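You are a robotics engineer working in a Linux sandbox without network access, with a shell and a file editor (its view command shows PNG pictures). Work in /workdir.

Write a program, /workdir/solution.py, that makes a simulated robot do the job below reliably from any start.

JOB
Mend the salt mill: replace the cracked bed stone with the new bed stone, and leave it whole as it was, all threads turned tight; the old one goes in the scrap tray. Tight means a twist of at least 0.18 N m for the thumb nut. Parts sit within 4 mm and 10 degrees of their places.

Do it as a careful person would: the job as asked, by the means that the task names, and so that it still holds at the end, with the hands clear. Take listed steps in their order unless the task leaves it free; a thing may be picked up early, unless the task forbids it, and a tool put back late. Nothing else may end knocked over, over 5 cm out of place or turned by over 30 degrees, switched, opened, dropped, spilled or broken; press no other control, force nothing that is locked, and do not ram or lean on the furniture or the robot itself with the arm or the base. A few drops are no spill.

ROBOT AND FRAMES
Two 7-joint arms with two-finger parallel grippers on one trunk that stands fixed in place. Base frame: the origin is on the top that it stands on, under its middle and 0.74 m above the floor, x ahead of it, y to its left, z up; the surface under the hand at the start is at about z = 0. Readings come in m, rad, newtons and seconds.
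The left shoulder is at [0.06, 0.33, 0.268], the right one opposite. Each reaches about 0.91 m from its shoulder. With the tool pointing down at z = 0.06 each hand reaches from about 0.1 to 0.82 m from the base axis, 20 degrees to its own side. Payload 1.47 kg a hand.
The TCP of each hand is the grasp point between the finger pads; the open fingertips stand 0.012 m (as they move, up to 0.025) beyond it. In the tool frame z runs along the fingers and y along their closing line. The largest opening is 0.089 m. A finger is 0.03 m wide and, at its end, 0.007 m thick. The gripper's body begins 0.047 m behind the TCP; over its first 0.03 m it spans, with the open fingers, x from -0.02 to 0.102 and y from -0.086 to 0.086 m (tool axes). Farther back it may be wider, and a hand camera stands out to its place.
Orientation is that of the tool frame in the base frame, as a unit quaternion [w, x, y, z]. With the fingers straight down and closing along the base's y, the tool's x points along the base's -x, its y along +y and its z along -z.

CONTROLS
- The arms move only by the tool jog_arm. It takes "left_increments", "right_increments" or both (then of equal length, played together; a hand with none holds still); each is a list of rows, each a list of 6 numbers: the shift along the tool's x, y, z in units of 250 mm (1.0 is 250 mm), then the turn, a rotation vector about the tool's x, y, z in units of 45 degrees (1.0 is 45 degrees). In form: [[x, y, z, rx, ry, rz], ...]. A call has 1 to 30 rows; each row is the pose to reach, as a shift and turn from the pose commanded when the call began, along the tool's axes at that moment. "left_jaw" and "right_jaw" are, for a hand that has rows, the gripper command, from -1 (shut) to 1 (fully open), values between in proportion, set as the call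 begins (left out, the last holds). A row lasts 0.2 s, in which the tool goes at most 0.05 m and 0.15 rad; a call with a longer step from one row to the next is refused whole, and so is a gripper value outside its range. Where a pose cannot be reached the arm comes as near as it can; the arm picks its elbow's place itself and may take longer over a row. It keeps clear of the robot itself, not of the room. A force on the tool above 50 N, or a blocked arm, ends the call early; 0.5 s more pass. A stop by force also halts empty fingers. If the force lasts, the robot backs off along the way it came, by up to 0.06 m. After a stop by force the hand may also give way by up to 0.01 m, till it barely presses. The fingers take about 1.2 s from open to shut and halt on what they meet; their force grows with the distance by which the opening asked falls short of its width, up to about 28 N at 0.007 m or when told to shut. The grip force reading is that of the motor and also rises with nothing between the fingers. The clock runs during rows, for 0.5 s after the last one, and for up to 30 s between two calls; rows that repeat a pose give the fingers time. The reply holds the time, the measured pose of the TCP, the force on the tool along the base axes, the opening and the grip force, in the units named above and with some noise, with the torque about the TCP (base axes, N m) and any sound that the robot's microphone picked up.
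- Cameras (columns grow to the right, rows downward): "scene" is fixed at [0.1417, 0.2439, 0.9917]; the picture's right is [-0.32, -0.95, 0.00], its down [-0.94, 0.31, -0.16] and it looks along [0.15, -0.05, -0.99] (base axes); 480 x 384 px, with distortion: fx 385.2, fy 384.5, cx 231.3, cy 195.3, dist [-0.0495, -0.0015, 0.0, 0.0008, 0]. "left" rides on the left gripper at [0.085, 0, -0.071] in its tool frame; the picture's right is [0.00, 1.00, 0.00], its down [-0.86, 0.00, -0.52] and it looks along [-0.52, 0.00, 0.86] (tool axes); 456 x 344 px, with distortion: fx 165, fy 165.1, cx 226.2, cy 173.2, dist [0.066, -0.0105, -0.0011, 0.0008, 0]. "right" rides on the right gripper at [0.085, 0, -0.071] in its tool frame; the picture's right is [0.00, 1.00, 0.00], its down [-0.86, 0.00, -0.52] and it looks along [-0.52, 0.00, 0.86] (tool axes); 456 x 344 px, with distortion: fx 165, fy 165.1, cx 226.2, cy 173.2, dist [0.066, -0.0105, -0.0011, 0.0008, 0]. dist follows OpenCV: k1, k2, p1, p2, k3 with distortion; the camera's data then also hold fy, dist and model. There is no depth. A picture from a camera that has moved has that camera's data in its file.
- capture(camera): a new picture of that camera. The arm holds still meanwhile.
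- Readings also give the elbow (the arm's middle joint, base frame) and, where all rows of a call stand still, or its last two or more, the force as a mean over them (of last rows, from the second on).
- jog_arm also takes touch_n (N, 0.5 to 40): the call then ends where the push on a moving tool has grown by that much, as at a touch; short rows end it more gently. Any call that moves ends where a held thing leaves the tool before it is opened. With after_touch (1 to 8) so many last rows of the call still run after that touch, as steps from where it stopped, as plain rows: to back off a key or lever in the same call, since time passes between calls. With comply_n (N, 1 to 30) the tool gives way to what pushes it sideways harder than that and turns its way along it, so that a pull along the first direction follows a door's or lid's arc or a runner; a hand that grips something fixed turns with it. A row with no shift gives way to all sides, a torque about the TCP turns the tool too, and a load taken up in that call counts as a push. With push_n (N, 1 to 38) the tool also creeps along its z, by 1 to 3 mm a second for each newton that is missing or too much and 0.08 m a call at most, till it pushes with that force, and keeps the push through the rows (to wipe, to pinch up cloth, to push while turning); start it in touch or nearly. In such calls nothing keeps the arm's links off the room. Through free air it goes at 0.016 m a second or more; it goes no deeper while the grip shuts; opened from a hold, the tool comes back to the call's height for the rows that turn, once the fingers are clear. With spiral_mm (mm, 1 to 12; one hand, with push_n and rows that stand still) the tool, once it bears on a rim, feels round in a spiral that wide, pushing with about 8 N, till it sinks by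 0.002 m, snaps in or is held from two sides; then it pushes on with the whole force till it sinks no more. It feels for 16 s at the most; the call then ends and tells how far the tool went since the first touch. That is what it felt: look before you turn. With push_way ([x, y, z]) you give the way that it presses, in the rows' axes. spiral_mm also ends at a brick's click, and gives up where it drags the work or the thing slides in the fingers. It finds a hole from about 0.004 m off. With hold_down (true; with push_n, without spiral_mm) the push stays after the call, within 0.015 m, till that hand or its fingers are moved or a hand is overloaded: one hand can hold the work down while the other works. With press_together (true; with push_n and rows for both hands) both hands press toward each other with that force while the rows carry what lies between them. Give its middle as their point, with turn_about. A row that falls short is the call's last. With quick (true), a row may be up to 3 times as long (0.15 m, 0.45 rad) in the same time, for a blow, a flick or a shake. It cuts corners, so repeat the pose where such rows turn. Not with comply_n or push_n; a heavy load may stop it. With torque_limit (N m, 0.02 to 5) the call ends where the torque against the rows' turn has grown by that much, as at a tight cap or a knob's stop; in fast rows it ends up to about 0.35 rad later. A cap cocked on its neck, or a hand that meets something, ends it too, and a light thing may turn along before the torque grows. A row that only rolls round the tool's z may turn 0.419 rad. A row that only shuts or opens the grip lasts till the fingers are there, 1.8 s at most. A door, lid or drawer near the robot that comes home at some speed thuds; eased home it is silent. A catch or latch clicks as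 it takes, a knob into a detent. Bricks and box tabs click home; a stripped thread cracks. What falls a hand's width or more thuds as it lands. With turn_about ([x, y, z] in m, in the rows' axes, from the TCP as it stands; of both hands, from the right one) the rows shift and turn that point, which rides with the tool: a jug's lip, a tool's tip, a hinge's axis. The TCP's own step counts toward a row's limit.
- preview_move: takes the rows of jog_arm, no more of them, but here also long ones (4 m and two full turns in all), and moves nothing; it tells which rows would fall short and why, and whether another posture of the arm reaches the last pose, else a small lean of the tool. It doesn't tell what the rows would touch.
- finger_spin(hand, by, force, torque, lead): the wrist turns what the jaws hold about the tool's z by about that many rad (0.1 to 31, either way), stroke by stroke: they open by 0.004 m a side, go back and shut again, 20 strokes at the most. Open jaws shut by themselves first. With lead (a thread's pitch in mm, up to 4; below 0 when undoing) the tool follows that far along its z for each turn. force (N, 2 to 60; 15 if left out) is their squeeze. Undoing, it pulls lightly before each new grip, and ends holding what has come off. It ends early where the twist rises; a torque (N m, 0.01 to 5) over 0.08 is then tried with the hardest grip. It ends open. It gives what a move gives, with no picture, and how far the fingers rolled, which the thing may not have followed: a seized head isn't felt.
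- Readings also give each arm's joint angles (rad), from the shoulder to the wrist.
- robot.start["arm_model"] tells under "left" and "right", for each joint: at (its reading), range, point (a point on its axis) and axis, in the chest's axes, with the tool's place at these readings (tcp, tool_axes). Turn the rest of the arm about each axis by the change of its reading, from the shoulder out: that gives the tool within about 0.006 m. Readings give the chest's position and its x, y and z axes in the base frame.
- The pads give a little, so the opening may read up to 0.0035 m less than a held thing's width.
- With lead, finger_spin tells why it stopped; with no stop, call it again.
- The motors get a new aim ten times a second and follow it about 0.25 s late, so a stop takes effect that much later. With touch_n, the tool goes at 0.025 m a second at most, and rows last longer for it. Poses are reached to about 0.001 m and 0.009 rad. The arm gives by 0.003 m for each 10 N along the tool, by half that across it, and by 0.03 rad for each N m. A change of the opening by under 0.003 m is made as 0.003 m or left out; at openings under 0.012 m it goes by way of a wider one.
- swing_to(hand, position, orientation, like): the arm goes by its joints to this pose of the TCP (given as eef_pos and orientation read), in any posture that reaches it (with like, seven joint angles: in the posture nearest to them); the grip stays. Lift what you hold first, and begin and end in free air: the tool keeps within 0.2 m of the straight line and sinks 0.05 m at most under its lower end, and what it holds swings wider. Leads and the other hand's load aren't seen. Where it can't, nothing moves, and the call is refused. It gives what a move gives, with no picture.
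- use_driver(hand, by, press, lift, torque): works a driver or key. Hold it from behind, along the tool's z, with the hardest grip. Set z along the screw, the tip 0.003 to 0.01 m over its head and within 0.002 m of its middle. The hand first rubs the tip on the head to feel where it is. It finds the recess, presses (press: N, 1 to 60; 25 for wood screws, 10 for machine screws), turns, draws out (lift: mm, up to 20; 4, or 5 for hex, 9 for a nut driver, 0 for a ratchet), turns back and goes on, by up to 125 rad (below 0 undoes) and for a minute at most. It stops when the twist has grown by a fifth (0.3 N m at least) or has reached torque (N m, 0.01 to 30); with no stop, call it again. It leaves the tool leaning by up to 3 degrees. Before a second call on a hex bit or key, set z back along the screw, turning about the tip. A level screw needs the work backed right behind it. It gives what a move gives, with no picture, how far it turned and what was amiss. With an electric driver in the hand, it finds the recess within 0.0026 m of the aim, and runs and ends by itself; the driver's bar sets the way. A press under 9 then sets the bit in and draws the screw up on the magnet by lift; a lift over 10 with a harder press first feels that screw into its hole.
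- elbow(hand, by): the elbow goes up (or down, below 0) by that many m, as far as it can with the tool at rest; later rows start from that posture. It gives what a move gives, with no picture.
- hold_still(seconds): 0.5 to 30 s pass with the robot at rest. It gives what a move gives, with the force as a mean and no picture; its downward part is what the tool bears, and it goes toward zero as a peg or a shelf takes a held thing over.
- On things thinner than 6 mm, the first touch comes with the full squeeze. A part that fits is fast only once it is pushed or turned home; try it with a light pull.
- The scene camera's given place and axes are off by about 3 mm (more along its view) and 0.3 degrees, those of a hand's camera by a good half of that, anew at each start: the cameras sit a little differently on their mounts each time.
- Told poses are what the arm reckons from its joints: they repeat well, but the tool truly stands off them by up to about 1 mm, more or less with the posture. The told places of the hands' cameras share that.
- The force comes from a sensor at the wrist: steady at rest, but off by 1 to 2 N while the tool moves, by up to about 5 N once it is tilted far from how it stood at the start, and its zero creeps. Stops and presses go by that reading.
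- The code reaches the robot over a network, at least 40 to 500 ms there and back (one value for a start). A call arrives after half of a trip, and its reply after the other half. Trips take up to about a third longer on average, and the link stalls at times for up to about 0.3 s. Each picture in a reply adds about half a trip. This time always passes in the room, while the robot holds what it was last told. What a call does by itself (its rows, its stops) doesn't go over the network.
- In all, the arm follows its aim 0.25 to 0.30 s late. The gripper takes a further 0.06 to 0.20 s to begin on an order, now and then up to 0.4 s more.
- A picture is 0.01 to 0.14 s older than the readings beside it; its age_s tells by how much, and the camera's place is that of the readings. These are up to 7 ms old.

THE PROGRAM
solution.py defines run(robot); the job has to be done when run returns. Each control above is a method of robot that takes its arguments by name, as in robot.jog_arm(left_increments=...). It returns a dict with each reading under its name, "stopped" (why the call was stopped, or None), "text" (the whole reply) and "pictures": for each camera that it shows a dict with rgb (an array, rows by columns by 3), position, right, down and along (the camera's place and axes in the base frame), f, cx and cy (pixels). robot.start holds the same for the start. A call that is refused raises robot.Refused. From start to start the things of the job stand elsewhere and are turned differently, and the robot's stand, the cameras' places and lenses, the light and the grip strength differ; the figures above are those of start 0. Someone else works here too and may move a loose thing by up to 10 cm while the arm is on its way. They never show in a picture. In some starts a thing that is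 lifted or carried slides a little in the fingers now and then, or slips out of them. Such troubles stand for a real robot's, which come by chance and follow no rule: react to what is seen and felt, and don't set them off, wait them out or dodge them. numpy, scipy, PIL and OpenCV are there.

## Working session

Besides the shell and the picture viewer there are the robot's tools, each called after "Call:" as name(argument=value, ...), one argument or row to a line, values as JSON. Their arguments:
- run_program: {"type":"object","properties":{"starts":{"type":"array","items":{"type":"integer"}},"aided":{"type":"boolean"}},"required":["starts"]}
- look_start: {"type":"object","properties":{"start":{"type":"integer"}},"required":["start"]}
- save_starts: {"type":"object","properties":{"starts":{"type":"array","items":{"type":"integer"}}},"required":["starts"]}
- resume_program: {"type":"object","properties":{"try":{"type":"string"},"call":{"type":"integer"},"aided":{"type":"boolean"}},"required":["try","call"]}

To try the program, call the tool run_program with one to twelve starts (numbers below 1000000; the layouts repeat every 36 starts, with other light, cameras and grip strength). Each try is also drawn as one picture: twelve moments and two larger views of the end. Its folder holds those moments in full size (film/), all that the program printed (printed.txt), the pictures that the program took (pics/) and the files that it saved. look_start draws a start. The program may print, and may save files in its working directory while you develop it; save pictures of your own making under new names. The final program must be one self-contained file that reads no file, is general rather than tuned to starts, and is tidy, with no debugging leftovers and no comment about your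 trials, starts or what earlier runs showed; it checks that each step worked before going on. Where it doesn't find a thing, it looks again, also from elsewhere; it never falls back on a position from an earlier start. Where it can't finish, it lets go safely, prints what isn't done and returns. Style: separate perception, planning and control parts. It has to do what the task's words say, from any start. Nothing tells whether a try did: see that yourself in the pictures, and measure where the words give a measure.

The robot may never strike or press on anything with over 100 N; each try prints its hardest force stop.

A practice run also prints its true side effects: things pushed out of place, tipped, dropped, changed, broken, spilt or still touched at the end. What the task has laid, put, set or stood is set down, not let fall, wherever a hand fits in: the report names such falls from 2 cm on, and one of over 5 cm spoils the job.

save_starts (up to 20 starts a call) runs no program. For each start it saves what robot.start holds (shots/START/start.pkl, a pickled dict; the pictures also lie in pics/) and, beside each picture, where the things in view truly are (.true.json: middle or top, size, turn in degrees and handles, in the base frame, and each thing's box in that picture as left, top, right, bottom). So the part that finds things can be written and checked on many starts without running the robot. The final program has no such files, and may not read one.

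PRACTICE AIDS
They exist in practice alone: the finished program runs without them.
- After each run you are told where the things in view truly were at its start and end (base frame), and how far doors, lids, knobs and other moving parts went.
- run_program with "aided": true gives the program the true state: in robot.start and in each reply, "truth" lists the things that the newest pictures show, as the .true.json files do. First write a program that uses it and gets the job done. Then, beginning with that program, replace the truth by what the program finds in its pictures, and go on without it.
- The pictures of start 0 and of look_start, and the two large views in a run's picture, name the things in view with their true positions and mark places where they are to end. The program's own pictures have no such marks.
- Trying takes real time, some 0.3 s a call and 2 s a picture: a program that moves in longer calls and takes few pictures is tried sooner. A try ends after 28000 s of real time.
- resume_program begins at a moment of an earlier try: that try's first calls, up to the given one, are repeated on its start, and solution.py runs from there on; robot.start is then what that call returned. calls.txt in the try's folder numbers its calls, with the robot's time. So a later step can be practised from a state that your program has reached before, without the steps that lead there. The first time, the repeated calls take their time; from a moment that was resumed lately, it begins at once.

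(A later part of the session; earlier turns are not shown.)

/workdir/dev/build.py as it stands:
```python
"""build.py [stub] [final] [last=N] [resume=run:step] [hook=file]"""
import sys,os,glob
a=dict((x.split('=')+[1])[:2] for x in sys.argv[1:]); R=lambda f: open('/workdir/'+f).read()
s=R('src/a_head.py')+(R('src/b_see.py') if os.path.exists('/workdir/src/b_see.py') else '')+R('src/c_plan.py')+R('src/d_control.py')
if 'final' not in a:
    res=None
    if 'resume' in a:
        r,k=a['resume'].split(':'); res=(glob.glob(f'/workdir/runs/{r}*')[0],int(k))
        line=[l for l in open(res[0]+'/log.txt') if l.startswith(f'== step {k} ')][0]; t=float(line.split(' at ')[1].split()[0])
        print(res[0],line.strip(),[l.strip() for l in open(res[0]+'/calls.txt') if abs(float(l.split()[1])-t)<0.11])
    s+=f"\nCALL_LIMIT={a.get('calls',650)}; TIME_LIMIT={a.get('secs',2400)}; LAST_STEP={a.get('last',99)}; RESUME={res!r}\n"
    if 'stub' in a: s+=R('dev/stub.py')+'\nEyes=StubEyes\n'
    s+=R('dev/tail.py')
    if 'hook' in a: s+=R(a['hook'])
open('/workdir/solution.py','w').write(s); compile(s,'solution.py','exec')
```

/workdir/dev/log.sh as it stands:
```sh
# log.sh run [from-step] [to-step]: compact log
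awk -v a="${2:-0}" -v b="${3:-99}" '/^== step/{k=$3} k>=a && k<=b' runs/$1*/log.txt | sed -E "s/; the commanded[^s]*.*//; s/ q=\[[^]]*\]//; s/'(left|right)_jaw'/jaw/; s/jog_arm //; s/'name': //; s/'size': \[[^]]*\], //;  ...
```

Call:
run_program(
  starts=[1022,1023,1024,1025,1026,1027,1028,1029,1030,1031,1032,1033],
  aided=false,
)

```text
start 1022: the program ran to its end; ended at 634 s after 341 calls; force stops 0; side effects: none; picture: runs/062_start1022/film.png
truly, at the start (base frame, m): new bed stone middle [0.281, -0.062, 0.01], turned -158.0 degrees; runner stone middle [0.34, 0.25, 0.056], turned -90.0 degrees; wooden hopper middle [0.34, 0.25, 0.057], turned -90.0 degrees; mill crank middle [0.34, 0.215, 0.106], turned -90.0 degrees; thumb nut middle [0.34, 0.25, 0.108], turned -90.0 degrees; scrap top [0.321, -0.182, 0.004], turned -89.0 degrees; salt crock middle [0.62, 0.52, 0.059], turned -90.0 degrees; leaflet middle [0.512, 0.045, 0.133], turned -89.0 degrees; scrap tray middle [0.321, -0.182, 0.01], turned -89.0 degrees
truly, at the end (base frame, m): runner stone middle [0.34, 0.25, 0.056], turned -88.0 degrees; wooden hopper middle [0.34, 0.25, 0.057], turned -90.0 degrees; mill crank middle [0.34, 0.215, 0.105], turned -90.0 degrees; thumb nut middle [0.34, 0.25, 0.107], turned -72.0 degrees; cracked bed stone middle [0.321, -0.183, 0.014], turned -133.0 degrees; scrap top [0.321, -0.182, 0.004], turned -89.0 degrees; leaflet middle [0.512, 0.045, 0.133], turned -89.0 degrees
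[take the crank 188] Mishap: the crank left the fingers.
[take the crank 218] Mishap: the crank left the fingers.
[fit the runner 394] Mishap: the runner stone left the fingers.
[take the hand  634] DONE at 634.2 s, real 883 s, cpu 92 s, calls 341

start 1023: the program ran to its end; ended at 462 s after 283 calls; force stops 0; side effects: none; picture: runs/062_start1023/film.png
truly, at the start (base frame, m): new bed stone middle [0.25, 0.203, 0.01], turned -13.0 degrees; runner stone middle [0.34, 0.3, 0.056], turned -90.0 degrees; wooden hopper middle [0.34, 0.3, 0.057], turned -90.0 degrees; mill crank middle [0.34, 0.265, 0.106], turned -90.0 degrees; thumb nut middle [0.34, 0.3, 0.108], turned -90.0 degrees; scrap top [0.34, -0.027, 0.004], turned -105.0 degrees; scrap tray middle [0.34, -0.027, 0.01], turned -105.0 degrees; leaflet middle [0.578, 0.238, 0.133], turned -93.0 degrees; salt crock middle [0.62, 0.57, 0.059], turned -90.0 degrees
truly, at the end (base frame, m): runner stone middle [0.34, 0.3, 0.056], turned -87.0 degrees; wooden hopper middle [0.341, 0.3, 0.057], turned -90.0 degrees; mill crank middle [0.34, 0.265, 0.105], turned -90.0 degrees; thumb nut middle [0.34, 0.3, 0.107], turned 19.0 degrees; cracked bed stone middle [0.339, -0.028, 0.014], turned -135.0 degrees; scrap top [0.34, -0.027, 0.004], turned -105.0 degrees; leaflet middle [0.578, 0.238, 0.133], turned -93.0 degrees; scrap tray middle [0.34, -0.027, 0.01], turned -105.0 degrees
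[take the hand  462] DONE at 462.0 s, real 678 s, cpu 47 s, calls 283

start 1024: the program ran to its end; ended at 551 s after 323 calls; force stops 0; side effects: none; picture: runs/062_start1024/film.png
truly, at the start (base frame, m): new bed stone middle [0.069, -0.09, 0.01], turned 153.0 degrees; runner stone middle [0.19, 0.0, 0.056], turned -90.0 degrees; wooden hopper middle [0.19, 0.0, 0.057], turned -90.0 degrees; mill crank middle [0.19, -0.035, 0.106], turned -90.0 degrees; thumb nut middle [0.19, 0.0, 0.108], turned -90.0 degrees; scrap top [0.206, -0.207, 0.004], turned 17.0 degrees; leaflet middle [0.496, -0.274, 0.133], turned -89.0 degrees; scrap tray middle [0.206, -0.207, 0.01], turned 17.0 degrees; herb crock middle [0.47, -0.57, 0.059], turned -90.0 degrees
truly, at the end (base frame, m): runner stone middle [0.191, 0.001, 0.056], turned -91.0 degrees; wooden hopper middle [0.191, 0.0, 0.057], turned -95.0 degrees; mill crank middle [0.19, -0.035, 0.105], turned -90.0 degrees; thumb nut middle [0.19, 0.0, 0.107], turned -156.0 degrees; cracked bed stone middle [0.205, -0.208, 0.014], turned -58.0 degrees; scrap top [0.206, -0.207, 0.004], turned 17.0 degrees; scrap tray middle [0.206, -0.207, 0.01], turned 17.0 degrees; salt crock middle [0.47, 0.27, 0.059], turned -90.0 degrees
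[fit the new be 263] Mishap: the new bed stone left the fingers.
[fit the hopper 363] Mishap: the hopper left the fingers.
[take the hand  551] DONE at 550.9 s, real 811 s, cpu 74 s, calls 323

start 1025: the program ran to its end; ended at 588 s after 290 calls; force stops 0; side effects: none; picture: runs/062_start1025/film.png
truly, at the start (base frame, m): new bed stone middle [0.192, 0.066, 0.01], turned 125.0 degrees; runner stone middle [0.29, 0.25, 0.056], turned -90.0 degrees; wooden hopper middle [0.29, 0.25, 0.057], turned -90.0 degrees; mill crank middle [0.29, 0.215, 0.106], turned -90.0 degrees; thumb nut middle [0.29, 0.25, 0.108], turned -90.0 degrees; scrap top [0.338, -0.172, 0.004], turned -107.0 degrees; leaflet middle [0.48, 0.191, 0.133], turned -80.0 degrees; scrap tray middle [0.338, -0.172, 0.01], turned -107.0 degrees; salt crock middle [0.57, 0.52, 0.059], turned -90.0 degrees
truly, at the end (base frame, m): new bed stone middle [0.29, 0.251, 0.036], turned 129.0 degrees; runner stone middle [0.29, 0.25, 0.056], turned -90.0 degrees; wooden hopper middle [0.29, 0.251, 0.057], turned -91.0 degrees; mill crank middle [0.29, 0.215, 0.105], turned -90.0 degrees; thumb nut middle [0.29, 0.25, 0.107], turned 77.0 degrees; cracked bed stone middle [0.337, -0.172, 0.014], turned -77.0 degrees; scrap top [0.338, -0.172, 0.004], turned -107.0 degrees; leaflet middle [0.48, 0.191, 0.133], turned -80.0 degrees; scrap tray middle [0.338, -0.172, 0.01], turned -107.0 degrees
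[take the hand  588] DONE at 587.8 s, real 797 s, cpu 57 s, calls 290

start 1026: the program ran to its end; ended at 511 s after 293 calls; force stops 0; side effects: none; picture: runs/062_start1026/film.png
truly, at the start (base frame, m): new bed stone middle [0.456, 0.105, 0.01], turned 54.0 degrees; runner stone middle [0.34, 0.3, 0.056], turned -90.0 degrees; wooden hopper middle [0.34, 0.3, 0.057], turned -90.0 degrees; mill crank middle [0.34, 0.265, 0.106], turned -90.0 degrees; thumb nut middle [0.34, 0.3, 0.108], turned -90.0 degrees; scrap top [0.281, 0.017, 0.004], turned -105.0 degrees; scrap tray middle [0.281, 0.017, 0.01], turned -105.0 degrees
truly, at the end (base frame, m): runner stone middle [0.339, 0.3, 0.056], turned -90.0 degrees; wooden hopper middle [0.341, 0.3, 0.057], turned -89.0 degrees; mill crank middle [0.34, 0.265, 0.105], turned -90.0 degrees; thumb nut middle [0.34, 0.3, 0.107], turned 12.0 degrees; cracked bed stone middle [0.279, 0.016, 0.014], turned -121.0 degrees; scrap top [0.281, 0.017, 0.004], turned -105.0 degrees; leaflet middle [0.635, 0.264, 0.133], turned -85.0 degrees; scrap tray middle [0.281, 0.017, 0.01], turned -105.0 degrees
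[take the runne 211] Mishap: the runner stone left the fingers.
[take the hand  511] DONE at 511.2 s, real 747 s, cpu 52 s, calls 293

start 1027: the program ran to its end; ended at 560 s after 309 calls; force stops 0; side effects: none; picture: runs/062_start1027/film.png
truly, at the start (base frame, m): new bed stone middle [0.213, 0.078, 0.01], turned 8.0 degrees; runner stone middle [0.34, 0.25, 0.056], turned -90.0 degrees; wooden hopper middle [0.34, 0.25, 0.057], turned -90.0 degrees; mill crank middle [0.34, 0.215, 0.106], turned -90.0 degrees; thumb nut middle [0.34, 0.25, 0.108], turned -90.0 degrees; scrap top [0.22, -0.111, 0.004], turned 4.0 degrees; leaflet middle [0.576, 0.13, 0.133], turned -92.0 degrees; scrap tray middle [0.22, -0.111, 0.01], turned 4.0 degrees
truly, at the end (base frame, m): runner stone middle [0.34, 0.25, 0.056], turned -91.0 degrees; wooden hopper middle [0.34, 0.25, 0.057], turned -91.0 degrees; mill crank middle [0.34, 0.215, 0.105], turned -90.0 degrees; thumb nut middle [0.34, 0.25, 0.107], turned -78.0 degrees; cracked bed stone middle [0.221, -0.112, 0.014], turned -130.0 degrees; scrap top [0.22, -0.111, 0.004], turned 4.0 degrees; leaflet middle [0.576, 0.13, 0.133], turned -92.0 degrees
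[take the hoppe 199] Mishap: the hopper left the fingers.
[fit the hopper 360] Mishap: the hopper left the fingers.
[take the hand  559] DONE at 559.4 s, real 778 s, cpu 69 s, calls 309

start 1028: the program ran to its end; ended at 516 s after 290 calls; force stops 0; side effects: none; picture: runs/062_start1028/film.png
truly, at the start (base frame, m): new bed stone middle [0.322, 0.027, 0.01], turned -81.0 degrees; runner stone middle [0.417, 0.219, 0.056], turned -135.0 degrees; wooden hopper middle [0.417, 0.219, 0.057], turned -135.0 degrees; mill crank middle [0.393, 0.195, 0.106], turned -135.0 degrees; thumb nut middle [0.417, 0.219, 0.108], turned -135.0 degrees; scrap top [0.19, 0.193, 0.004], turned -84.0 degrees; leaflet middle [0.578, -0.006, 0.133], turned -144.0 degrees; scrap tray middle [0.19, 0.193, 0.01], turned -84.0 degrees
truly, at the end (base frame, m): runner stone middle [0.417, 0.219, 0.056], turned -136.0 degrees; wooden hopper middle [0.417, 0.219, 0.057], turned -135.0 degrees; mill crank middle [0.392, 0.195, 0.105], turned -135.0 degrees; thumb nut middle [0.417, 0.219, 0.107], turned -60.0 degrees; cracked bed stone middle [0.188, 0.193, 0.014], turned -175.0 degrees; scrap top [0.19, 0.193, 0.004], turned -84.0 degrees; scrap tray middle [0.19, 0.193, 0.01], turned -84.0 degrees; leaflet middle [0.578, -0.006, 0.133], turned -144.0 degrees
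[take the hand  516] DONE at 516.2 s, real 735 s, cpu 53 s, calls 290

start 1029: the program ran to its end; ended at 532 s after 284 calls; force stops 0; side effects: none; picture: runs/062_start1029/film.png
truly, at the start (base frame, m): new bed stone middle [0.431, 0.066, 0.01], turned -168.0 degrees; runner stone middle [0.34, 0.25, 0.056], turned -90.0 degrees; wooden hopper middle [0.34, 0.25, 0.057], turned -90.0 degrees; mill crank middle [0.34, 0.215, 0.106], turned -90.0 degrees; thumb nut middle [0.34, 0.25, 0.108], turned -90.0 degrees; scrap top [0.4, -0.185, 0.004], turned -115.0 degrees; leaflet middle [0.628, 0.054, 0.133], turned -89.0 degrees; salt crock middle [0.62, 0.52, 0.059], turned -90.0 degrees; scrap tray middle [0.4, -0.185, 0.01], turned -115.0 degrees
truly, at the end (base frame, m): runner stone middle [0.34, 0.25, 0.056], turned -91.0 degrees; wooden hopper middle [0.339, 0.249, 0.057], turned -91.0 degrees; mill crank middle [0.34, 0.215, 0.105], turned -90.0 degrees; thumb nut middle [0.34, 0.25, 0.107], turned -57.0 degrees; cracked bed stone middle [0.399, -0.187, 0.014], turned -85.0 degrees; scrap top [0.4, -0.185, 0.004], turned -115.0 degrees; leaflet middle [0.628, 0.054, 0.133], turned -89.0 degrees
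[take the hand  532] DONE at 532.1 s, real 727 s, cpu 45 s, calls 284

start 1030: the program ran to its end; ended at 675 s after 361 calls; force stops 0; side effects: none; picture: runs/062_start1030/film.png
truly, at the start (base frame, m): new bed stone middle [0.185, 0.162, 0.01], turned 106.0 degrees; runner stone middle [0.34, 0.25, 0.056], turned -90.0 degrees; wooden hopper middle [0.34, 0.25, 0.057], turned -90.0 degrees; mill crank middle [0.34, 0.215, 0.106], turned -90.0 degrees; thumb nut middle [0.34, 0.25, 0.108], turned -90.0 degrees; scrap top [0.341, -0.197, 0.004], turned -70.0 degrees; leaflet middle [0.538, 0.232, 0.133], turned -87.0 degrees; salt crock middle [0.62, 0.52, 0.059], turned -90.0 degrees; scrap tray middle [0.341, -0.197, 0.01], turned -70.0 degrees
truly, at the end (base frame, m): runner stone middle [0.339, 0.249, 0.056], turned -90.0 degrees; wooden hopper middle [0.341, 0.25, 0.057], turned -89.0 degrees; mill crank middle [0.34, 0.215, 0.105], turned -90.0 degrees; thumb nut middle [0.34, 0.25, 0.107], turned 177.0 degrees; cracked bed stone middle [0.342, -0.197, 0.014], turned -102.0 degrees; scrap top [0.341, -0.197, 0.004], turned -70.0 degrees; leaflet middle [0.538, 0.232, 0.133], turned -87.0 degrees
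[fit the crank 393] Mishap: the crank left the fingers.
[fit the crank 464] Mishap: the crank left the fingers.
[take the hand  675] DONE at 675.1 s, real 937 s, cpu 98 s, calls 361

start 1031: the program ran to its end; ended at 556 s after 304 calls; force stops 0; side effects: none; picture: runs/062_start1031/film.png
truly, at the start (base frame, m): new bed stone middle [0.319, -0.06, 0.01], turned 61.0 degrees; runner stone middle [0.134, 0.064, 0.056], turned -45.0 degrees; wooden hopper middle [0.134, 0.064, 0.057], turned -45.0 degrees; mill crank middle [0.159, 0.039, 0.106], turned -45.0 degrees; thumb nut middle [0.134, 0.064, 0.108], turned -45.0 degrees; scrap top [0.271, -0.187, 0.004], turned -40.0 degrees; leaflet middle [0.5, 0.037, 0.133], turned -51.0 degrees; scrap tray middle [0.271, -0.187, 0.01], turned -40.0 degrees; herb crock middle [0.735, -0.142, 0.059], turned -45.0 degrees
truly, at the end (base frame, m): new bed stone middle [0.134, 0.063, 0.036], turned 159.0 degrees; runner stone middle [0.134, 0.064, 0.056], turned -45.0 degrees; wooden hopper middle [0.135, 0.063, 0.057], turned -44.0 degrees; mill crank middle [0.159, 0.039, 0.105], turned -45.0 degrees; thumb nut middle [0.134, 0.064, 0.107], turned 105.0 degrees; cracked bed stone middle [0.268, -0.185, 0.014], turned -86.0 degrees; scrap top [0.271, -0.187, 0.004], turned -40.0 degrees; scrap tray middle [0.271, -0.187, 0.01], turned -40.0 degrees; leaflet middle [0.5, 0.037, 0.133], turned -51.0 degrees
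[take the hand  556] DONE at 555.8 s, real 811 s, cpu 65 s, calls 304

start 1032: the program ran to its end; ended at 641 s after 434 calls; force stops 0; side effects: none; picture: runs/062_start1032/film.png
truly, at the start (base frame, m): new bed stone middle [0.222, 0.278, 0.01], turned -82.0 degrees; runner stone middle [0.34, 0.35, 0.056], turned -90.0 degrees; wooden hopper middle [0.34, 0.35, 0.057], turned -90.0 degrees; mill crank middle [0.34, 0.315, 0.106], turned -90.0 degrees; thumb nut middle [0.34, 0.35, 0.108], turned -90.0 degrees; scrap top [0.262, 0.005, 0.004], turned -73.0 degrees; leaflet middle [0.54, 0.087, 0.133], turned -88.0 degrees; scrap tray middle [0.262, 0.005, 0.01], turned -73.0 degrees; herb crock middle [0.62, -0.22, 0.059], turned -90.0 degrees
truly, at the end (base frame, m): runner stone middle [0.341, 0.35, 0.056], turned -91.0 degrees; wooden hopper middle [0.34, 0.349, 0.057], turned -81.0 degrees; mill crank middle [0.34, 0.315, 0.105], turned -90.0 degrees; thumb nut middle [0.34, 0.35, 0.107], turned -46.0 degrees; cracked bed stone middle [0.262, 0.004, 0.014], turned 16.0 degrees; scrap top [0.262, 0.005, 0.004], turned -73.0 degrees; leaflet middle [0.54, 0.087, 0.133], turned -88.0 degrees; salt crock middle [0.62, 0.62, 0.059], turned -90.0 degrees
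[fit the new be 320] Mishap: the new bed stone left the fingers.
[screw the thum 460] Mishap: the thumb nut left the fingers.
[take the hand  641] DONE at 641.1 s, real 848 s, cpu 75 s, calls 434

start 1033: the program ran to its end; ended at 525 s after 282 calls; force stops 0; side effects: none; picture: runs/062_start1033/film.png
truly, at the start (base frame, m): new bed stone middle [0.331, 0.2, 0.01], turned -177.0 degrees; runner stone middle [0.34, 0.35, 0.056], turned -90.0 degrees; wooden hopper middle [0.34, 0.35, 0.057], turned -90.0 degrees; mill crank middle [0.34, 0.315, 0.106], turned -90.0 degrees; thumb nut middle [0.34, 0.35, 0.108], turned -90.0 degrees; scrap top [0.249, -0.017, 0.004], turned -74.0 degrees; leaflet middle [0.552, 0.191, 0.133], turned -76.0 degrees; scrap tray middle [0.249, -0.017, 0.01], turned -74.0 degrees; salt crock middle [0.62, 0.62, 0.059], turned -90.0 degrees
truly, at the end (base frame, m): runner stone middle [0.341, 0.349, 0.056], turned -89.0 degrees; wooden hopper middle [0.341, 0.35, 0.057], turned -90.0 degrees; mill crank middle [0.34, 0.315, 0.105], turned -90.0 degrees; thumb nut middle [0.34, 0.35, 0.107], turned 56.0 degrees; cracked bed stone middle [0.248, -0.017, 0.014], turned -134.0 degrees; scrap top [0.249, -0.017, 0.004], turned -74.0 degrees; leaflet middle [0.552, 0.191, 0.133], turned -76.0 degrees
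[take the hand  525] DONE at 524.9 s, real 735 s, cpu 48 s, calls 282
```

```bash
cd /workdir && grep -l "leant\|hardest press" runs/062*/log.txt; for r in runs/062*; do echo -n "$r: "; sh dev/log.sh ${r#runs/} 11 11 | grep -v preview | grep -o "Tz=[-0-9.]*" | tail -5 | tr '\n' ' '; echo; done; grep "^==" runs/062_start1032/log.txt | cut -c1-100; sh dev/log.sh 062_start1032 4 4 | grep -v preview | cut -c1-150; sh dev/log.sh 062_start1032 9 9 | grep -v preview | cut -c1-150
```

```text
runs/062_start1022: Tz=0.01 Tz=0.22 Tz=0.27 Tz=0.02 Tz=0.02 
runs/062_start1023: Tz=0.13 Tz=0.17 Tz=0.23 Tz=-0.01 Tz=-0.02 
runs/062_start1024: Tz=0.08 Tz=0.22 Tz=0.29 Tz=0.02 Tz=0.01 
runs/062_start1025: Tz=0.11 Tz=0.06 Tz=0.26 Tz=0.0 Tz=0.0 
runs/062_start1026: Tz=0.08 Tz=0.22 Tz=0.32 Tz=0.01 Tz=0.0 
runs/062_start1027: Tz=0.01 Tz=0.23 Tz=0.45 Tz=0.02 Tz=0.0 
runs/062_start1028: Tz=0.0 Tz=0.23 Tz=0.26 Tz=0.0 Tz=-0.01 
runs/062_start1029: Tz=0.0 Tz=-0.01 Tz=0.27 Tz=0.0 Tz=0.0 
runs/062_start1030: Tz=0.01 Tz=0.22 Tz=0.25 Tz=-0.02 Tz=-0.01 
runs/062_start1031: Tz=0.23 Tz=0.25 Tz=0.26 Tz=0.01 Tz=0.0 
runs/062_start1032: Tz=0.01 Tz=0.01 Tz=0.47 Tz=0.0 Tz=0.01 
runs/062_start1033: Tz=0.11 Tz=0.1 Tz=0.26 Tz=0.02 Tz=0.01 
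== step 0 find the things at 0.0 s, real 0 s, cpu 1 s, calls 0
== step 1 measure the mill at 0.0 s, real 120 s, cpu 24 s, calls 0
== step 2 take the thumb nut off at 43.8 s, real 182 s, cpu 32 s, calls 19
== step 3 take the crank off at 144.6 s, real 293 s, cpu 34 s, calls 69
== step 4 take the hopper off at 163.7 s, real 314 s, cpu 35 s, calls 84
== step 5 take the runner stone off at 186.0 s, real 338 s, cpu 36 s, calls 99
== step 6 scrap the cracked bed stone at 210.8 s, real 365 s, cpu 38 s, calls 114
== step 7 fit the new bed stone at 240.8 s, real 401 s, cpu 39 s, calls 135
== step 8 fit the runner stone at 358.0 s, real 533 s, cpu 52 s, calls 254
== step 9 fit the hopper at 384.5 s, real 560 s, cpu 53 s, calls 274
== step 10 fit the crank at 416.1 s, real 597 s, cpu 54 s, calls 296
== step 11 screw the thumb nut tight at 442.8 s, real 623 s, cpu 55 s, calls 317
== step 12 take the hand clear at 635.9 s, real 844 s, cpu 74 s, calls 432
== step 4 take the hopper off at 163.7 s, real 314 s, cpu 35 s, calls 84
   166.2 l n=7 {jaw: 1.0} p=[0.3416, 0.3493, 0.1755] yaw=-135 F=[-0.3, 0.4, 0.3] Tz=0.0 g=0.0888
   167.2 l n=1  p=[0.3421, 0.3495, 0.142] yaw=-135 F=[-0.3, 0.5, -0.1] Tz=0.02 g=0.0888
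   170.6 l n=14 {'touch_n': 5.0} p=[0.3416, 0.3495, 0.0741] yaw=-135 F=[0.0, 0.2, 0.3] Tz=0.0 g=0.0888
   172.6 l n=1 {jaw: -1.0} p=[0.3415, 0.3497, 0.0743] yaw=-135 F=[0.2, 0.1, 0.7] Tz=0.01 g=0.077
   175.1 l n=9  p=[0.3415, 0.3494, 0.1758] yaw=-135 F=[0.3, 0.1, -0.2] Tz=0.01 g=0.077
   178.3 l n=8  p=[0.2645, 0.6101, 0.1757] yaw=-75 F=[-0.3, 0.1, -0.5] Tz=0.01 g=0.077
        view 9
      find_held hopper -> [265.7, 608.8, 127.8, -29.9, 0.0, 0.0] ev 0.76 0.1s
      is_bare -> True ev 0.00 0.0s
   179.7 l n=2  p=[0.2649, 0.6094, 0.1172] yaw=-75 F=[0.0, -0.2, -0.5] Tz=0.01 g=0.077
   183.5 l n=16 {'touch_n': 3.0} p=[0.2656, 0.6089, 0.0477] yaw=-75 F=[0.0, 0.0, 0.3] Tz=0.01 g=0.077 row 16 (left hand): TOUCH
   184.8 l n=1 {jaw: 1.0} p=[0.2656, 0.609, 0.0476] yaw=-75 F=[0.0, 0.3, -0.1] Tz=0.01 g=0.0888
   186.0 l n=3  p=[0.2654, 0.6102, 0.177] yaw=-75 F=[0.1, 0.3, 0.4] Tz=0.0 g=0.0888
== step 9 fit the hopper at 384.5 s, real 560 s, cpu 53 s, calls 274
   388.4 l n=12 {jaw: 1.0} p=[0.2665, 0.6076, 0.176] yaw=15 F=[-0.1, -0.3, 0.3] Tz=0.0 g=0.0888
        view 30
      find hopper -> [267.1, 608.3, 0.0, -29.9, 0.0, 0.0] ev 0.80 0.1s
   389.8 l n=2  p=[0.2668, 0.608, 0.1184] yaw=15 F=[-0.1, -0.1, 0.5] Tz=0.0 g=0.0888
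   392.3 l n=9 {'touch_n': 5.0} p=[0.2675, 0.6089, 0.0779] yaw=15 F=[0.2, 0.4, 0.3] Tz=0.0 g=0.0888
        view 31
      find hopper -> [267.3, 608.2, 0.0, -29.9, 0.0, 0.0] ev 0.74 0.1s
   393.5 l n=1  p=[0.2675, 0.6088, 0.0781] yaw=15 F=[0.0, 0.1, 0.2] Tz=0.01 g=0.0888
   395.3 l n=6 {'touch_n': 5.0} p=[0.267, 0.6085, 0.0476] yaw=15 F=[0.0, 0.0, 0.3] Tz=0.0 g=0.0888
   397.3 l n=1 {jaw: -1.0} p=[0.2671, 0.6086, 0.048] yaw=15 F=[-0.1, -0.1, 1.1] Tz=0.01 g=0.077
   399.0 l n=5  p=[0.2675, 0.6073, 0.1759] yaw=15 F=[0.3, 0.2, -0.4] Tz=0.0 g=0.077
   401.6 l n=8  p=[0.3413, 0.3494, 0.1752] yaw=-45 F=[0.4, 0.1, -0.4] Tz=0.01 g=0.077
        view 32
      find_held hopper -> [342.0, 350.0, 126.0, -90.0, 0.0, 0.0] ev 0.75 0.1s
   402.9 l n=1  p=[0.341, 0.3492, 0.1724] yaw=-45 F=[-0.2, 0.0, 0.2] Tz=0.0 g=0.0762
   407.7 l n=21 {'touch_n': 4.0} p=[0.3413, 0.3494, 0.079] yaw=-45 F=[0.0, -0.4, 0.6] Tz=0.0 g=0.0762 row 21 (left hand): TOUCH
   412.2 l n=2 {'push_n': 6.0, 'spiral_mm': 4} p=[0.3414, 0.348, 0.0784] yaw=-45 F=[-0.4, 0.8, 0.9] Tz=0.03 g=0.0762 the left tool went since the firs
   413.4 l n=2 {'touch_n': 4.0} p=[0.3417, 0.348, 0.0782] yaw=-45 F=[-0.7, 0.0, 0.6] Tz=0.0 g=0.0762 row 2 (left hand): TOUCH
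   414.6 l n=1 {jaw: 1.0} p=[0.3416, 0.348, 0.0782] yaw=-45 F=[-0.1, 0.0, 0.3] Tz=0.0 g=0.0888
   416.1 l n=4  p=[0.3405, 0.3482, 0.1762] yaw=-45 F=[0.0, 0.0, 0.0] Tz=0.0 g=0.0888
        view 33
      find hopper -> [341.4, 348.9, 26.3, -93.6, 0.0, 0.0] ev 0.75 0.2s
```

```bash
cd /workdir && sh dev/log.sh 062_start1032 11 11 | grep -v "preview\|view" | cut -c1-140 | awk 'NR<=60 || NR%6==0' | head -90
```

```text
== step 11 screw the thumb nut tight at 442.8 s, real 623 s, cpu 55 s, calls 317
   447.3 l n=15 {jaw: 0.04} p=[0.35, 0.5132, 0.166] yaw=-6 F=[0.3, 0.2, -0.2] Tz=0.01 g=0.0462
      find thumb nut -> [350.8, 513.6, 0.0, 173.4, 0.0, 0.0] ev 0.82 0.1s
   448.8 l n=2  p=[0.3494, 0.5134, 0.0968] yaw=-7 F=[-0.1, 0.0, 0.0] Tz=0.0 g=0.0462
   451.1 l n=8 {'touch_n': 5.0} p=[0.3507, 0.5136, 0.0572] yaw=-7 F=[-0.3, 0.2, 0.0] Tz=0.0 g=0.0462
      find thumb nut -> [351.1, 513.8, 0.0, 173.4, 0.0, 0.0] ev 0.88 0.2s
   452.3 l n=1  p=[0.3508, 0.5136, 0.0574] yaw=-7 F=[-0.1, 0.3, 0.1] Tz=0.01 g=0.0462
   454.4 l n=7 {'touch_n': 5.0} p=[0.3513, 0.5135, 0.0272] yaw=-7 F=[-0.2, 0.1, -0.1] Tz=0.0 g=0.0462
   455.8 l n=1 {jaw: -1.0} p=[0.3513, 0.5135, 0.0271] yaw=-7 F=[0.1, 0.0, 0.2] Tz=0.0 g=0.0278
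   457.5 l n=5  p=[0.3506, 0.5136, 0.1673] yaw=-7 F=[0.0, 0.4, 0.2] Tz=-0.02 g=0.0229 heard: thud
   458.5 l n=4  p=[0.3512, 0.5106, 0.1665] yaw=-7 F=[-0.2, 0.3, 0.1] Tz=0.01 g=0.0 row 1 (left hand): the held thing left the tool
   460.1 l n=1 {jaw: 0.04} p=[0.3516, 0.5105, 0.1663] yaw=-7 F=[-0.3, 0.2, 0.1] Tz=0.0 g=0.0459
Mishap: the thumb nut left the fingers.
   461.8 l n=1 {jaw: 1.0} p=[0.3516, 0.5105, 0.1663] yaw=-7 F=[-0.4, 0.1, 0.1] Tz=0.0 g=0.0884
      find_fallen thumb nut -> [375.4, 601.6, 16.0, -0.0, 0.0, 180.0] ev 0.81 1.6s
   465.9 l n=3 {jaw: 0.04} p=[0.364, 0.6051, 0.1671] yaw=-15 F=[-0.3, 0.0, 0.0] Tz=0.01 g=0.0462
      find_fallen thumb nut -> [375.3, 601.8, 16.0, 0.2, 0.0, 180.0] ev 0.81 2.0s
   469.3 l n=2  p=[0.3642, 0.6049, 0.0989] yaw=-15 F=[-0.1, -0.6, 0.0] Tz=0.02 g=0.0462
   471.6 l n=8 {'touch_n': 5.0} p=[0.364, 0.6045, 0.0588] yaw=-15 F=[-0.1, 0.1, 0.1] Tz=-0.01 g=0.0462
      find_fallen thumb nut -> [375.7, 602.1, 16.0, 0.5, 0.0, 180.0] ev 0.87 1.9s
   474.5 l n=1  p=[0.365, 0.6052, 0.0591] yaw=-15 F=[0.0, 0.2, 0.0] Tz=-0.01 g=0.0462
   476.4 l n=6 {'touch_n': 5.0} p=[0.3649, 0.6048, 0.0292] yaw=-15 F=[0.0, 0.1, 0.1] Tz=-0.01 g=0.0462
   477.8 l n=1 {jaw: -1.0} p=[0.3649, 0.6047, 0.029] yaw=-15 F=[0.2, 0.3, 0.2] Tz=-0.01 g=0.0278
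   479.5 l n=5  p=[0.3652, 0.6049, 0.1672] yaw=-15 F=[0.1, -0.2, -0.5] Tz=0.0 g=0.0278
   484.0 l n=11  p=[0.3063, 0.5806, 0.1671] yaw=-15 F=[-0.3, 0.2, -0.3] Tz=0.0 g=0.0278
      is_bare -> True ev 0.00 0.0s
   486.2 l n=2  p=[0.3083, 0.5813, 0.1] yaw=-15 F=[-0.1, 0.2, -0.7] Tz=0.03 g=0.0278
   490.2 l n=17 {'touch_n': 3.0} p=[0.3084, 0.5813, 0.0278] yaw=-15 F=[0.4, 0.0, -0.7] Tz=0.01 g=0.0274 row 17 (left hand): TOUCH
   491.5 l n=1 {jaw: 0.04} p=[0.3083, 0.5813, 0.0279] yaw=-15 F=[0.2, 0.0, 0.0] Tz=0.0 g=0.0462
   493.7 l n=4  p=[0.3077, 0.5803, 0.1664] yaw=-15 F=[0.3, 0.0, 0.2] Tz=0.01 g=0.0462
   496.4 l n=8 {jaw: 0.04} p=[0.2835, 0.5874, 0.1667] yaw=-15 F=[0.3, 0.1, 0.0] Tz=0.01 g=0.0462
      find_fallen thumb nut -> [301.0, 582.3, 13.8, 255.3, 0.0, 90.0] ev 0.77 2.3s
   500.0 l n=2  p=[0.2867, 0.5863, 0.1025] yaw=-15 F=[0.1, 0.0, 0.1] Tz=0.01 g=0.0462
   502.3 l n=8 {'touch_n': 5.0} p=[0.2868, 0.5862, 0.0619] yaw=-15 F=[0.0, -0.1, 0.1] Tz=0.01 g=0.0462
      find_fallen thumb nut -> [301.3, 582.5, 13.8, 254.2, 0.0, 90.0] ev 0.83 2.2s
   505.5 l n=1  p=[0.287, 0.5863, 0.0621] yaw=-16 F=[0.0, 0.0, 0.0] Tz=0.0 g=0.0462
   507.4 l n=6 {'touch_n': 5.0} p=[0.2876, 0.5866, 0.0323] yaw=-15 F=[0.4, 0.0, 0.6] Tz=0.0 g=0.0462
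   508.8 l n=1 {jaw: -1.0} p=[0.2877, 0.5867, 0.0323] yaw=-15 F=[0.4, 0.2, 0.5] Tz=0.0 g=0.0274
   510.5 l n=5  p=[0.2869, 0.586, 0.1681] yaw=-16 F=[-0.3, 0.1, -0.5] Tz=-0.01 g=0.0274
   513.6 l n=8  p=[0.3028, 0.5813, 0.1667] yaw=-16 F=[0.3, 0.4, -0.2] Tz=0.07 g=0.0274
      is_bare -> True ev 0.00 0.0s
   515.0 l n=2  p=[0.3018, 0.5822, 0.095] yaw=-16 F=[0.0, -0.1, -0.6] Tz=-0.01 g=0.0274
   518.8 l n=16 {'touch_n': 3.0} p=[0.302, 0.5823, 0.0241] yaw=-16 F=[-0.1, 1.3, 5.0] Tz=0.16 g=0.0274 row 16 (left hand): TOUCH
   520.1 l n=1 {jaw: 0.04} p=[0.3019, 0.5822, 0.024] yaw=-16 F=[0.0, 0.1, 0.2] Tz=0.02 g=0.0462
   521.5 l n=4  p=[0.3018, 0.5819, 0.1681] yaw=-16 F=[0.4, -0.2, 0.2] Tz=0.0 g=0.0462
   524.6 l n=10 {jaw: 0.04} p=[0.2933, 0.5847, 0.1673] yaw=-1 F=[0.1, 0.2, 0.1] Tz=0.0 g=0.0462
      find_fallen thumb nut -> [304.0, 584.5, 4.4, 272.2, 0.0, 39.0] ev 0.84 1.9s
   528.7 l n=2  p=[0.2898, 0.584, 0.1008] yaw=2 F=[0.1, 0.1, 0.1] Tz=0.0 g=0.0462
   531.1 l n=9 {'touch_n': 5.0} p=[0.2902, 0.5843, 0.0609] yaw=2 F=[0.0, -0.4, -0.1] Tz=0.0 g=0.0462
      find_fallen thumb nut -> [295.1, 584.2, 0.0, -87.8, 0.0, 0.0] ev 0.87 1.9s
   534.0 l n=1  p=[0.2954, 0.5842, 0.0612] yaw=2 F=[0.2, 0.2, 0.0] Tz=0.0 g=0.0462
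   536.1 l n=7 {'touch_n': 5.0} p=[0.2953, 0.5844, 0.0274] yaw=2 F=[-0.2, 0.2, 0.2] Tz=0.0 g=0.0462
   537.6 l n=1 {jaw: -1.0} p=[0.2952, 0.5843, 0.0273] yaw=2 F=[-0.1, 0.1, 0.4] Tz=0.0 g=0.0281
   539.2 l n=5  p=[0.2949, 0.5837, 0.1672] yaw=2 F=[0.1, -0.1, -0.8] Tz=0.0 g=0.0281
   541.6 l n=6  p=[0.3422, 0.3495, 0.1675] yaw=-30 F=[-0.2, 0.1, -0.4] Tz=0.01 g=0.0281
      find_held thumb nut -> [342.2, 350.0, 140.5, -120.0, 0.0, 0.0] ev 0.89 0.1s
   542.9 l n=1  p=[0.3415, 0.3501, 0.1507] yaw=-30 F=[0.1, -0.4, -0.4] Tz=0.01 g=0.0281
   544.8 l n=5 {'touch_n': 4.0} p=[0.3415, 0.3493, 0.1327] yaw=-30 F=[0.4, 0.3, 0.9] Tz=0.0 g=0.0278 row 5 (left hand): TOUCH
   549.4 l n=16 {'torque_limit': 0.16} p=[0.3412, 0.349, 0.1312] yaw=-28 F=[0.3, -0.4, -2.6] Tz=0.02 g=0.0278
   550.5 l n=1 {jaw: -0.16} p=[0.3413, 0.3493, 0.1323] yaw=-28 F=[-0.2, -0.1, 0.1] Tz=0.01 g=0.0377
   566.1 l n=16  p=[0.3415, 0.3492, 0.1308] yaw=-30 F=[-0.1, -0.3, 0.3] Tz=0.0 g=0.0377
   578.3 l n=1  p=[0.341, 0.3497, 0.1302] yaw=-30 F=[0.0, -0.4, 0.4] Tz=0.0 g=0.0377
   591.2 l n=1 {jaw: -1.0} p=[0.3413, 0.3493, 0.1289] yaw=-29 F=[-0.6, -2.6, 0.6] Tz=0.0 g=0.0281
   607.6 l n=16 {'torque_limit': 0.16} p=[0.3407, 0.3494, 0.1265] yaw=-27 F=[1.6, -0.7, -0.2] Tz=-0.01 g=0.0278
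   619.5 l n=1 {jaw: -0.16} p=[0.3402, 0.3497, 0.127] yaw=-114 F=[-0.3, -0.1, 0.3] Tz=0.01 g=0.0374
   630.6 l n=1  p=[0.3409, 0.3495, 0.1264] yaw=149 F=[0.2, -0.2, 0.3] Tz=0.0 g=0.0374
      find thumb nut -> [341.2, 349.6, 99.5, -94.9, 0.0, 0.0] ev 0.86 0.2s
```

```bash
cd /workdir && grep -c preview runs/062_start1032/log.txt; sh dev/log.sh 062_start1032 7 7 | grep -v "preview\| view" | cut -c1-135 | head -70
```

```text
36
== step 7 fit the new bed stone at 240.8 s, real 401 s, cpu 39 s, calls 135
   243.5 l n=5 {jaw: 0.62} p=[0.2665, 0.0098, 0.3603] yaw=47 F=[-0.3, -0.1, -0.1] Tz=0.01 g=0.0722
   246.0 swing_t l n=0  p=[0.2253, 0.2831, 0.3601] yaw=56 F=[0.4, -0.2, 0.2] Tz=-0.02 g=0.0722
   247.6 l n=5  p=[0.2249, 0.283, 0.1742] yaw=56 F=[0.0, 0.1, 0.1] Tz=0.01 g=0.0722
      find new bed stone -> [224.0, 278.2, 0.0, 176.2, 0.0, 0.0] ev 0.91 0.1s
   249.1 l n=2  p=[0.2265, 0.2822, 0.1046] yaw=56 F=[0.4, 0.1, 0.0] Tz=-0.01 g=0.0722
   251.5 l n=9 {'touch_n': 5.0} p=[0.2264, 0.2821, 0.0643] yaw=56 F=[0.0, -0.1, 0.5] Tz=0.0 g=0.0722
      seek -> [166.2, 267.0, 0.0, 177.3, 0.0, 0.0] ev 0.89 0.2s
      find new bed stone -> [166.2, 267.0, 0.0, 176.2, 0.0, 0.0] ev 0.00 0.2s
   253.2 l n=3  p=[0.2264, 0.2824, 0.174] yaw=56 F=[0.0, 0.4, 0.3] Tz=0.02 g=0.0722
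   256.8 l n=8  p=[0.359, 0.3631, 0.3001] yaw=56 F=[0.0, 0.4, 1.0] Tz=0.01 g=0.0722
   259.2 l n=2  p=[0.3593, 0.3077, 0.2998] yaw=56 F=[-0.1, -0.1, 0.4] Tz=0.0 g=0.0722
   262.0 l n=3  p=[0.3478, 0.4166, 0.2993] yaw=56 F=[0.1, -0.2, 0.3] Tz=0.01 g=0.0722
   264.4 l n=2  p=[0.3592, 0.3481, 0.3] yaw=56 F=[-0.3, 0.3, 0.8] Tz=0.0 g=0.0722
   266.8 l n=2  p=[0.3582, 0.2964, 0.2994] yaw=56 F=[0.2, 0.5, 0.3] Tz=0.0 g=0.0722
   269.6 l n=3  p=[0.3497, 0.4084, 0.2996] yaw=56 F=[0.1, 0.1, -0.2] Tz=0.01 g=0.0722
   271.1 l n=2 {jaw: 0.62} p=[0.3494, 0.4088, 0.3595] yaw=56 F=[0.2, -0.4, 0.2] Tz=-0.01 g=0.0722
   274.6 swing_t l n=0  p=[0.1714, 0.2643, 0.3597] yaw=150 F=[-0.1, 0.1, 0.5] Tz=0.01 g=0.0722
   276.4 l n=5  p=[0.1714, 0.2637, 0.1738] yaw=150 F=[-0.4, -0.1, 0.5] Tz=-0.01 g=0.0722
   277.6 l n=2  p=[0.1713, 0.2644, 0.097] yaw=150 F=[-0.4, 0.4, 0.3] Tz=0.0 g=0.0722
   280.1 l n=9 {'touch_n': 5.0} p=[0.1722, 0.2638, 0.0565] yaw=150 F=[0.0, -0.1, 0.5] Tz=0.0 g=0.0722
      find new bed stone -> [165.3, 266.1, 0.0, 176.2, 0.0, 0.0] ev 0.81 0.1s
   281.2 l n=1  p=[0.1714, 0.2626, 0.0566] yaw=150 F=[-0.1, 0.0, 0.5] Tz=0.0 g=0.0722
   283.3 l n=7 {'touch_n': 5.0} p=[0.1705, 0.2627, 0.0264] yaw=150 F=[0.4, -0.2, 0.2] Tz=0.01 g=0.0722
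   285.2 l n=1 {jaw: -1.0} p=[0.1705, 0.2628, 0.0263] yaw=150 F=[0.3, -0.4, 0.4] Tz=0.0 g=0.0551
   286.9 l n=5  p=[0.1698, 0.2634, 0.1742] yaw=150 F=[-0.2, -0.1, -0.9] Tz=0.0 g=0.0551
   291.8 l n=16  p=[0.3327, 0.1744, 0.1743] yaw=30 F=[-0.1, 0.0, -0.5] Tz=0.01 g=0.0551
      is_bare -> True ev 0.00 0.0s
   293.3 l n=2  p=[0.3324, 0.1745, 0.0966] yaw=30 F=[0.3, 0.5, -1.5] Tz=-0.01 g=0.0551
   297.2 l n=17 {'touch_n': 3.0} p=[0.3328, 0.1751, 0.0265] yaw=30 F=[-0.6, 0.0, 0.9] Tz=0.02 g=0.0551 row 17 (left hand): TOUCH
   298.5 l n=1 {jaw: 0.62} p=[0.3328, 0.1751, 0.0265] yaw=30 F=[0.0, -0.1, 0.3] Tz=0.01 g=0.0718
   300.1 l n=4  p=[0.332, 0.1753, 0.1741] yaw=30 F=[-0.2, -0.1, 0.1] Tz=0.01 g=0.0718
   304.7 l n=17 {jaw: 0.62} p=[0.3421, 0.1827, 0.1739] yaw=56 F=[0.0, 0.1, 0.9] Tz=0.02 g=0.0718
      find new bed stone -> [340.1, 178.1, 0.0, 56.5, 0.0, 0.0] ev 0.90 0.1s
   306.2 l n=2  p=[0.3433, 0.1822, 0.1048] yaw=56 F=[0.2, -0.1, 0.7] Tz=-0.01 g=0.0718
   308.6 l n=9 {'touch_n': 5.0} p=[0.3431, 0.1823, 0.0648] yaw=56 F=[0.3, 0.2, 0.6] Tz=-0.01 g=0.0718
      find new bed stone -> [340.4, 178.9, 0.0, 56.5, 0.0, 0.0] ev 0.90 0.1s
   309.8 l n=1  p=[0.3431, 0.1824, 0.0649] yaw=56 F=[0.4, 0.3, 0.6] Tz=-0.01 g=0.0718
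   311.8 l n=7 {'touch_n': 5.0} p=[0.3429, 0.1833, 0.0339] yaw=56 F=[0.0, 0.3, 0.3] Tz=0.01 g=0.0718
   313.8 l n=1 {jaw: -1.0} p=[0.3429, 0.1833, 0.0339] yaw=56 F=[0.1, 0.0, 0.7] Tz=0.02 g=0.0551
   315.5 l n=5  p=[0.3432, 0.184, 0.1742] yaw=56 F=[0.0, 0.4, -1.1] Tz=0.03 g=0.0551
   317.8 l n=9  p=[0.3515, 0.2908, 0.1738] yaw=95 F=[-0.1, -0.1, -0.1] Tz=0.01 g=0.0148 heard: thud row 6 (left hand): the held thing l
   319.6 l n=1 {jaw: 0.62} p=[0.3515, 0.2908, 0.1736] yaw=95 F=[-0.2, -0.2, 0.0] Tz=0.01 g=0.0722
Mishap: the new bed stone left the fingers.
   320.9 l n=1 {jaw: 1.0} p=[0.3515, 0.2908, 0.1736] yaw=95 F=[0.0, -0.4, 0.2] Tz=0.0 g=0.0888
   322.7 l n=5  p=[0.3524, 0.2909, 0.1751] yaw=95 F=[0.0, -0.2, 0.2] Tz=0.01 g=0.0888
      find_fallen new bed stone -> [347.9, 238.5, 0.0, 95.1, 0.0, 0.0] ev 0.93 1.9s
   326.9 l n=5 {jaw: 0.62} p=[0.3517, 0.2911, 0.3605] yaw=95 F=[0.0, 0.1, 0.0] Tz=0.01 g=0.0722
   331.7 swing_t l n=0  p=[0.3482, 0.2334, 0.3597] yaw=-85 F=[-0.2, -0.3, 0.4] Tz=-0.01 g=0.0722
   333.4 l n=5  p=[0.3491, 0.2335, 0.1741] yaw=-85 F=[0.3, 0.1, 0.2] Tz=0.03 g=0.0722
      find_fallen new bed stone -> [347.1, 238.1, 0.0, 95.1, 0.0, 0.0] ev 0.92 1.2s
   336.0 l n=2  p=[0.3472, 0.233, 0.1046] yaw=-85 F=[-0.1, 0.2, 0.4] Tz=0.0 g=0.0722
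   338.4 l n=9 {'touch_n': 5.0} p=[0.3479, 0.2325, 0.0641] yaw=-85 F=[-0.1, 0.0, 0.3] Tz=0.0 g=0.0722
      find_fallen new bed stone -> [347.8, 237.7, 0.0, 95.1, 0.0, 0.0] ev 0.91 1.7s
   341.2 l n=1  p=[0.3485, 0.2332, 0.0642] yaw=-85 F=[0.1, -0.1, 0.2] Tz=0.01 g=0.0722
   343.1 l n=6 {'touch_n': 5.0} p=[0.3482, 0.2326, 0.0344] yaw=-85 F=[-0.2, 0.0, 0.4] Tz=-0.01 g=0.0722
   345.1 l n=1 {jaw: -1.0} p=[0.3484, 0.2324, 0.0345] yaw=-85 F=[0.2, -0.1, 0.4] Tz=0.0 g=0.0559
   346.7 l n=5  p=[0.3481, 0.2327, 0.1744] yaw=-85 F=[0.0, 0.2, -1.1] Tz=0.01 g=0.0559
   348.8 l n=4  p=[0.3436, 0.3456, 0.1739] yaw=-60 F=[-0.2, 0.0, -0.9] Tz=-0.01 g=0.0559
      find_held new bed stone -> [341.5, 349.9, 137.8, 120.0, 0.0, 0.0] ev 0.87 0.1s
   350.0 l n=1  p=[0.3438, 0.3456, 0.1594] yaw=-60 F=[-0.5, 0.4, -1.1] Tz=-0.01 g=0.0559
   355.1 l n=21 {'touch_n': 4.0} p=[0.3439, 0.3449, 0.0605] yaw=-60 F=[-0.3, 0.0, 0.8] Tz=0.03 g=0.0559 row 21 (left hand): TOUCH
   356.4 l n=1 {jaw: 0.62} p=[0.3439, 0.3449, 0.0605] yaw=-60 F=[0.2, 0.2, 0.1] Tz=0.03 g=0.0725
   358.0 l n=5  p=[0.3436, 0.3449, 0.1746] yaw=-60 F=[-0.1, -0.2, 0.2] Tz=0.0 g=0.0725
      find new bed stone -> [341.7, 349.6, 23.9, 119.9, 0.0, 0.0] ev 0.88 0.1s
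```

```bash
cd /workdir && grep -l "Traceback\|Error" runs/0[4-6]*/printed.txt | tr '\n' ' '; cp -r src /tmp/src_v10; python3 dev/build.py final && cp solution.py /tmp/final_v10.py && tail -15 solution.py && md5sum solution.py
```

```text
runs/041_start107/printed.txt         arm.rise(part.hover)
        self.locate(part, self.room.let_go_at)
        if not self.room.is_seated(part):
            raise Mishap(f'the {part.name} is not on its seat')


def run(robot):
    job = Job(robot)
    steps = job.steps()
    for done, (_, step) in enumerate(steps):
        if not job.attempt(step):
            job.give_up()
            print('Not done:', '; '.join(name for name, _ in steps[done:]))
            return
    print('The mill is mended, and the cracked stone lies in the scrap tray.')
86bfcace6fe97af73d4941d4fd3af2a3  solution.py
```

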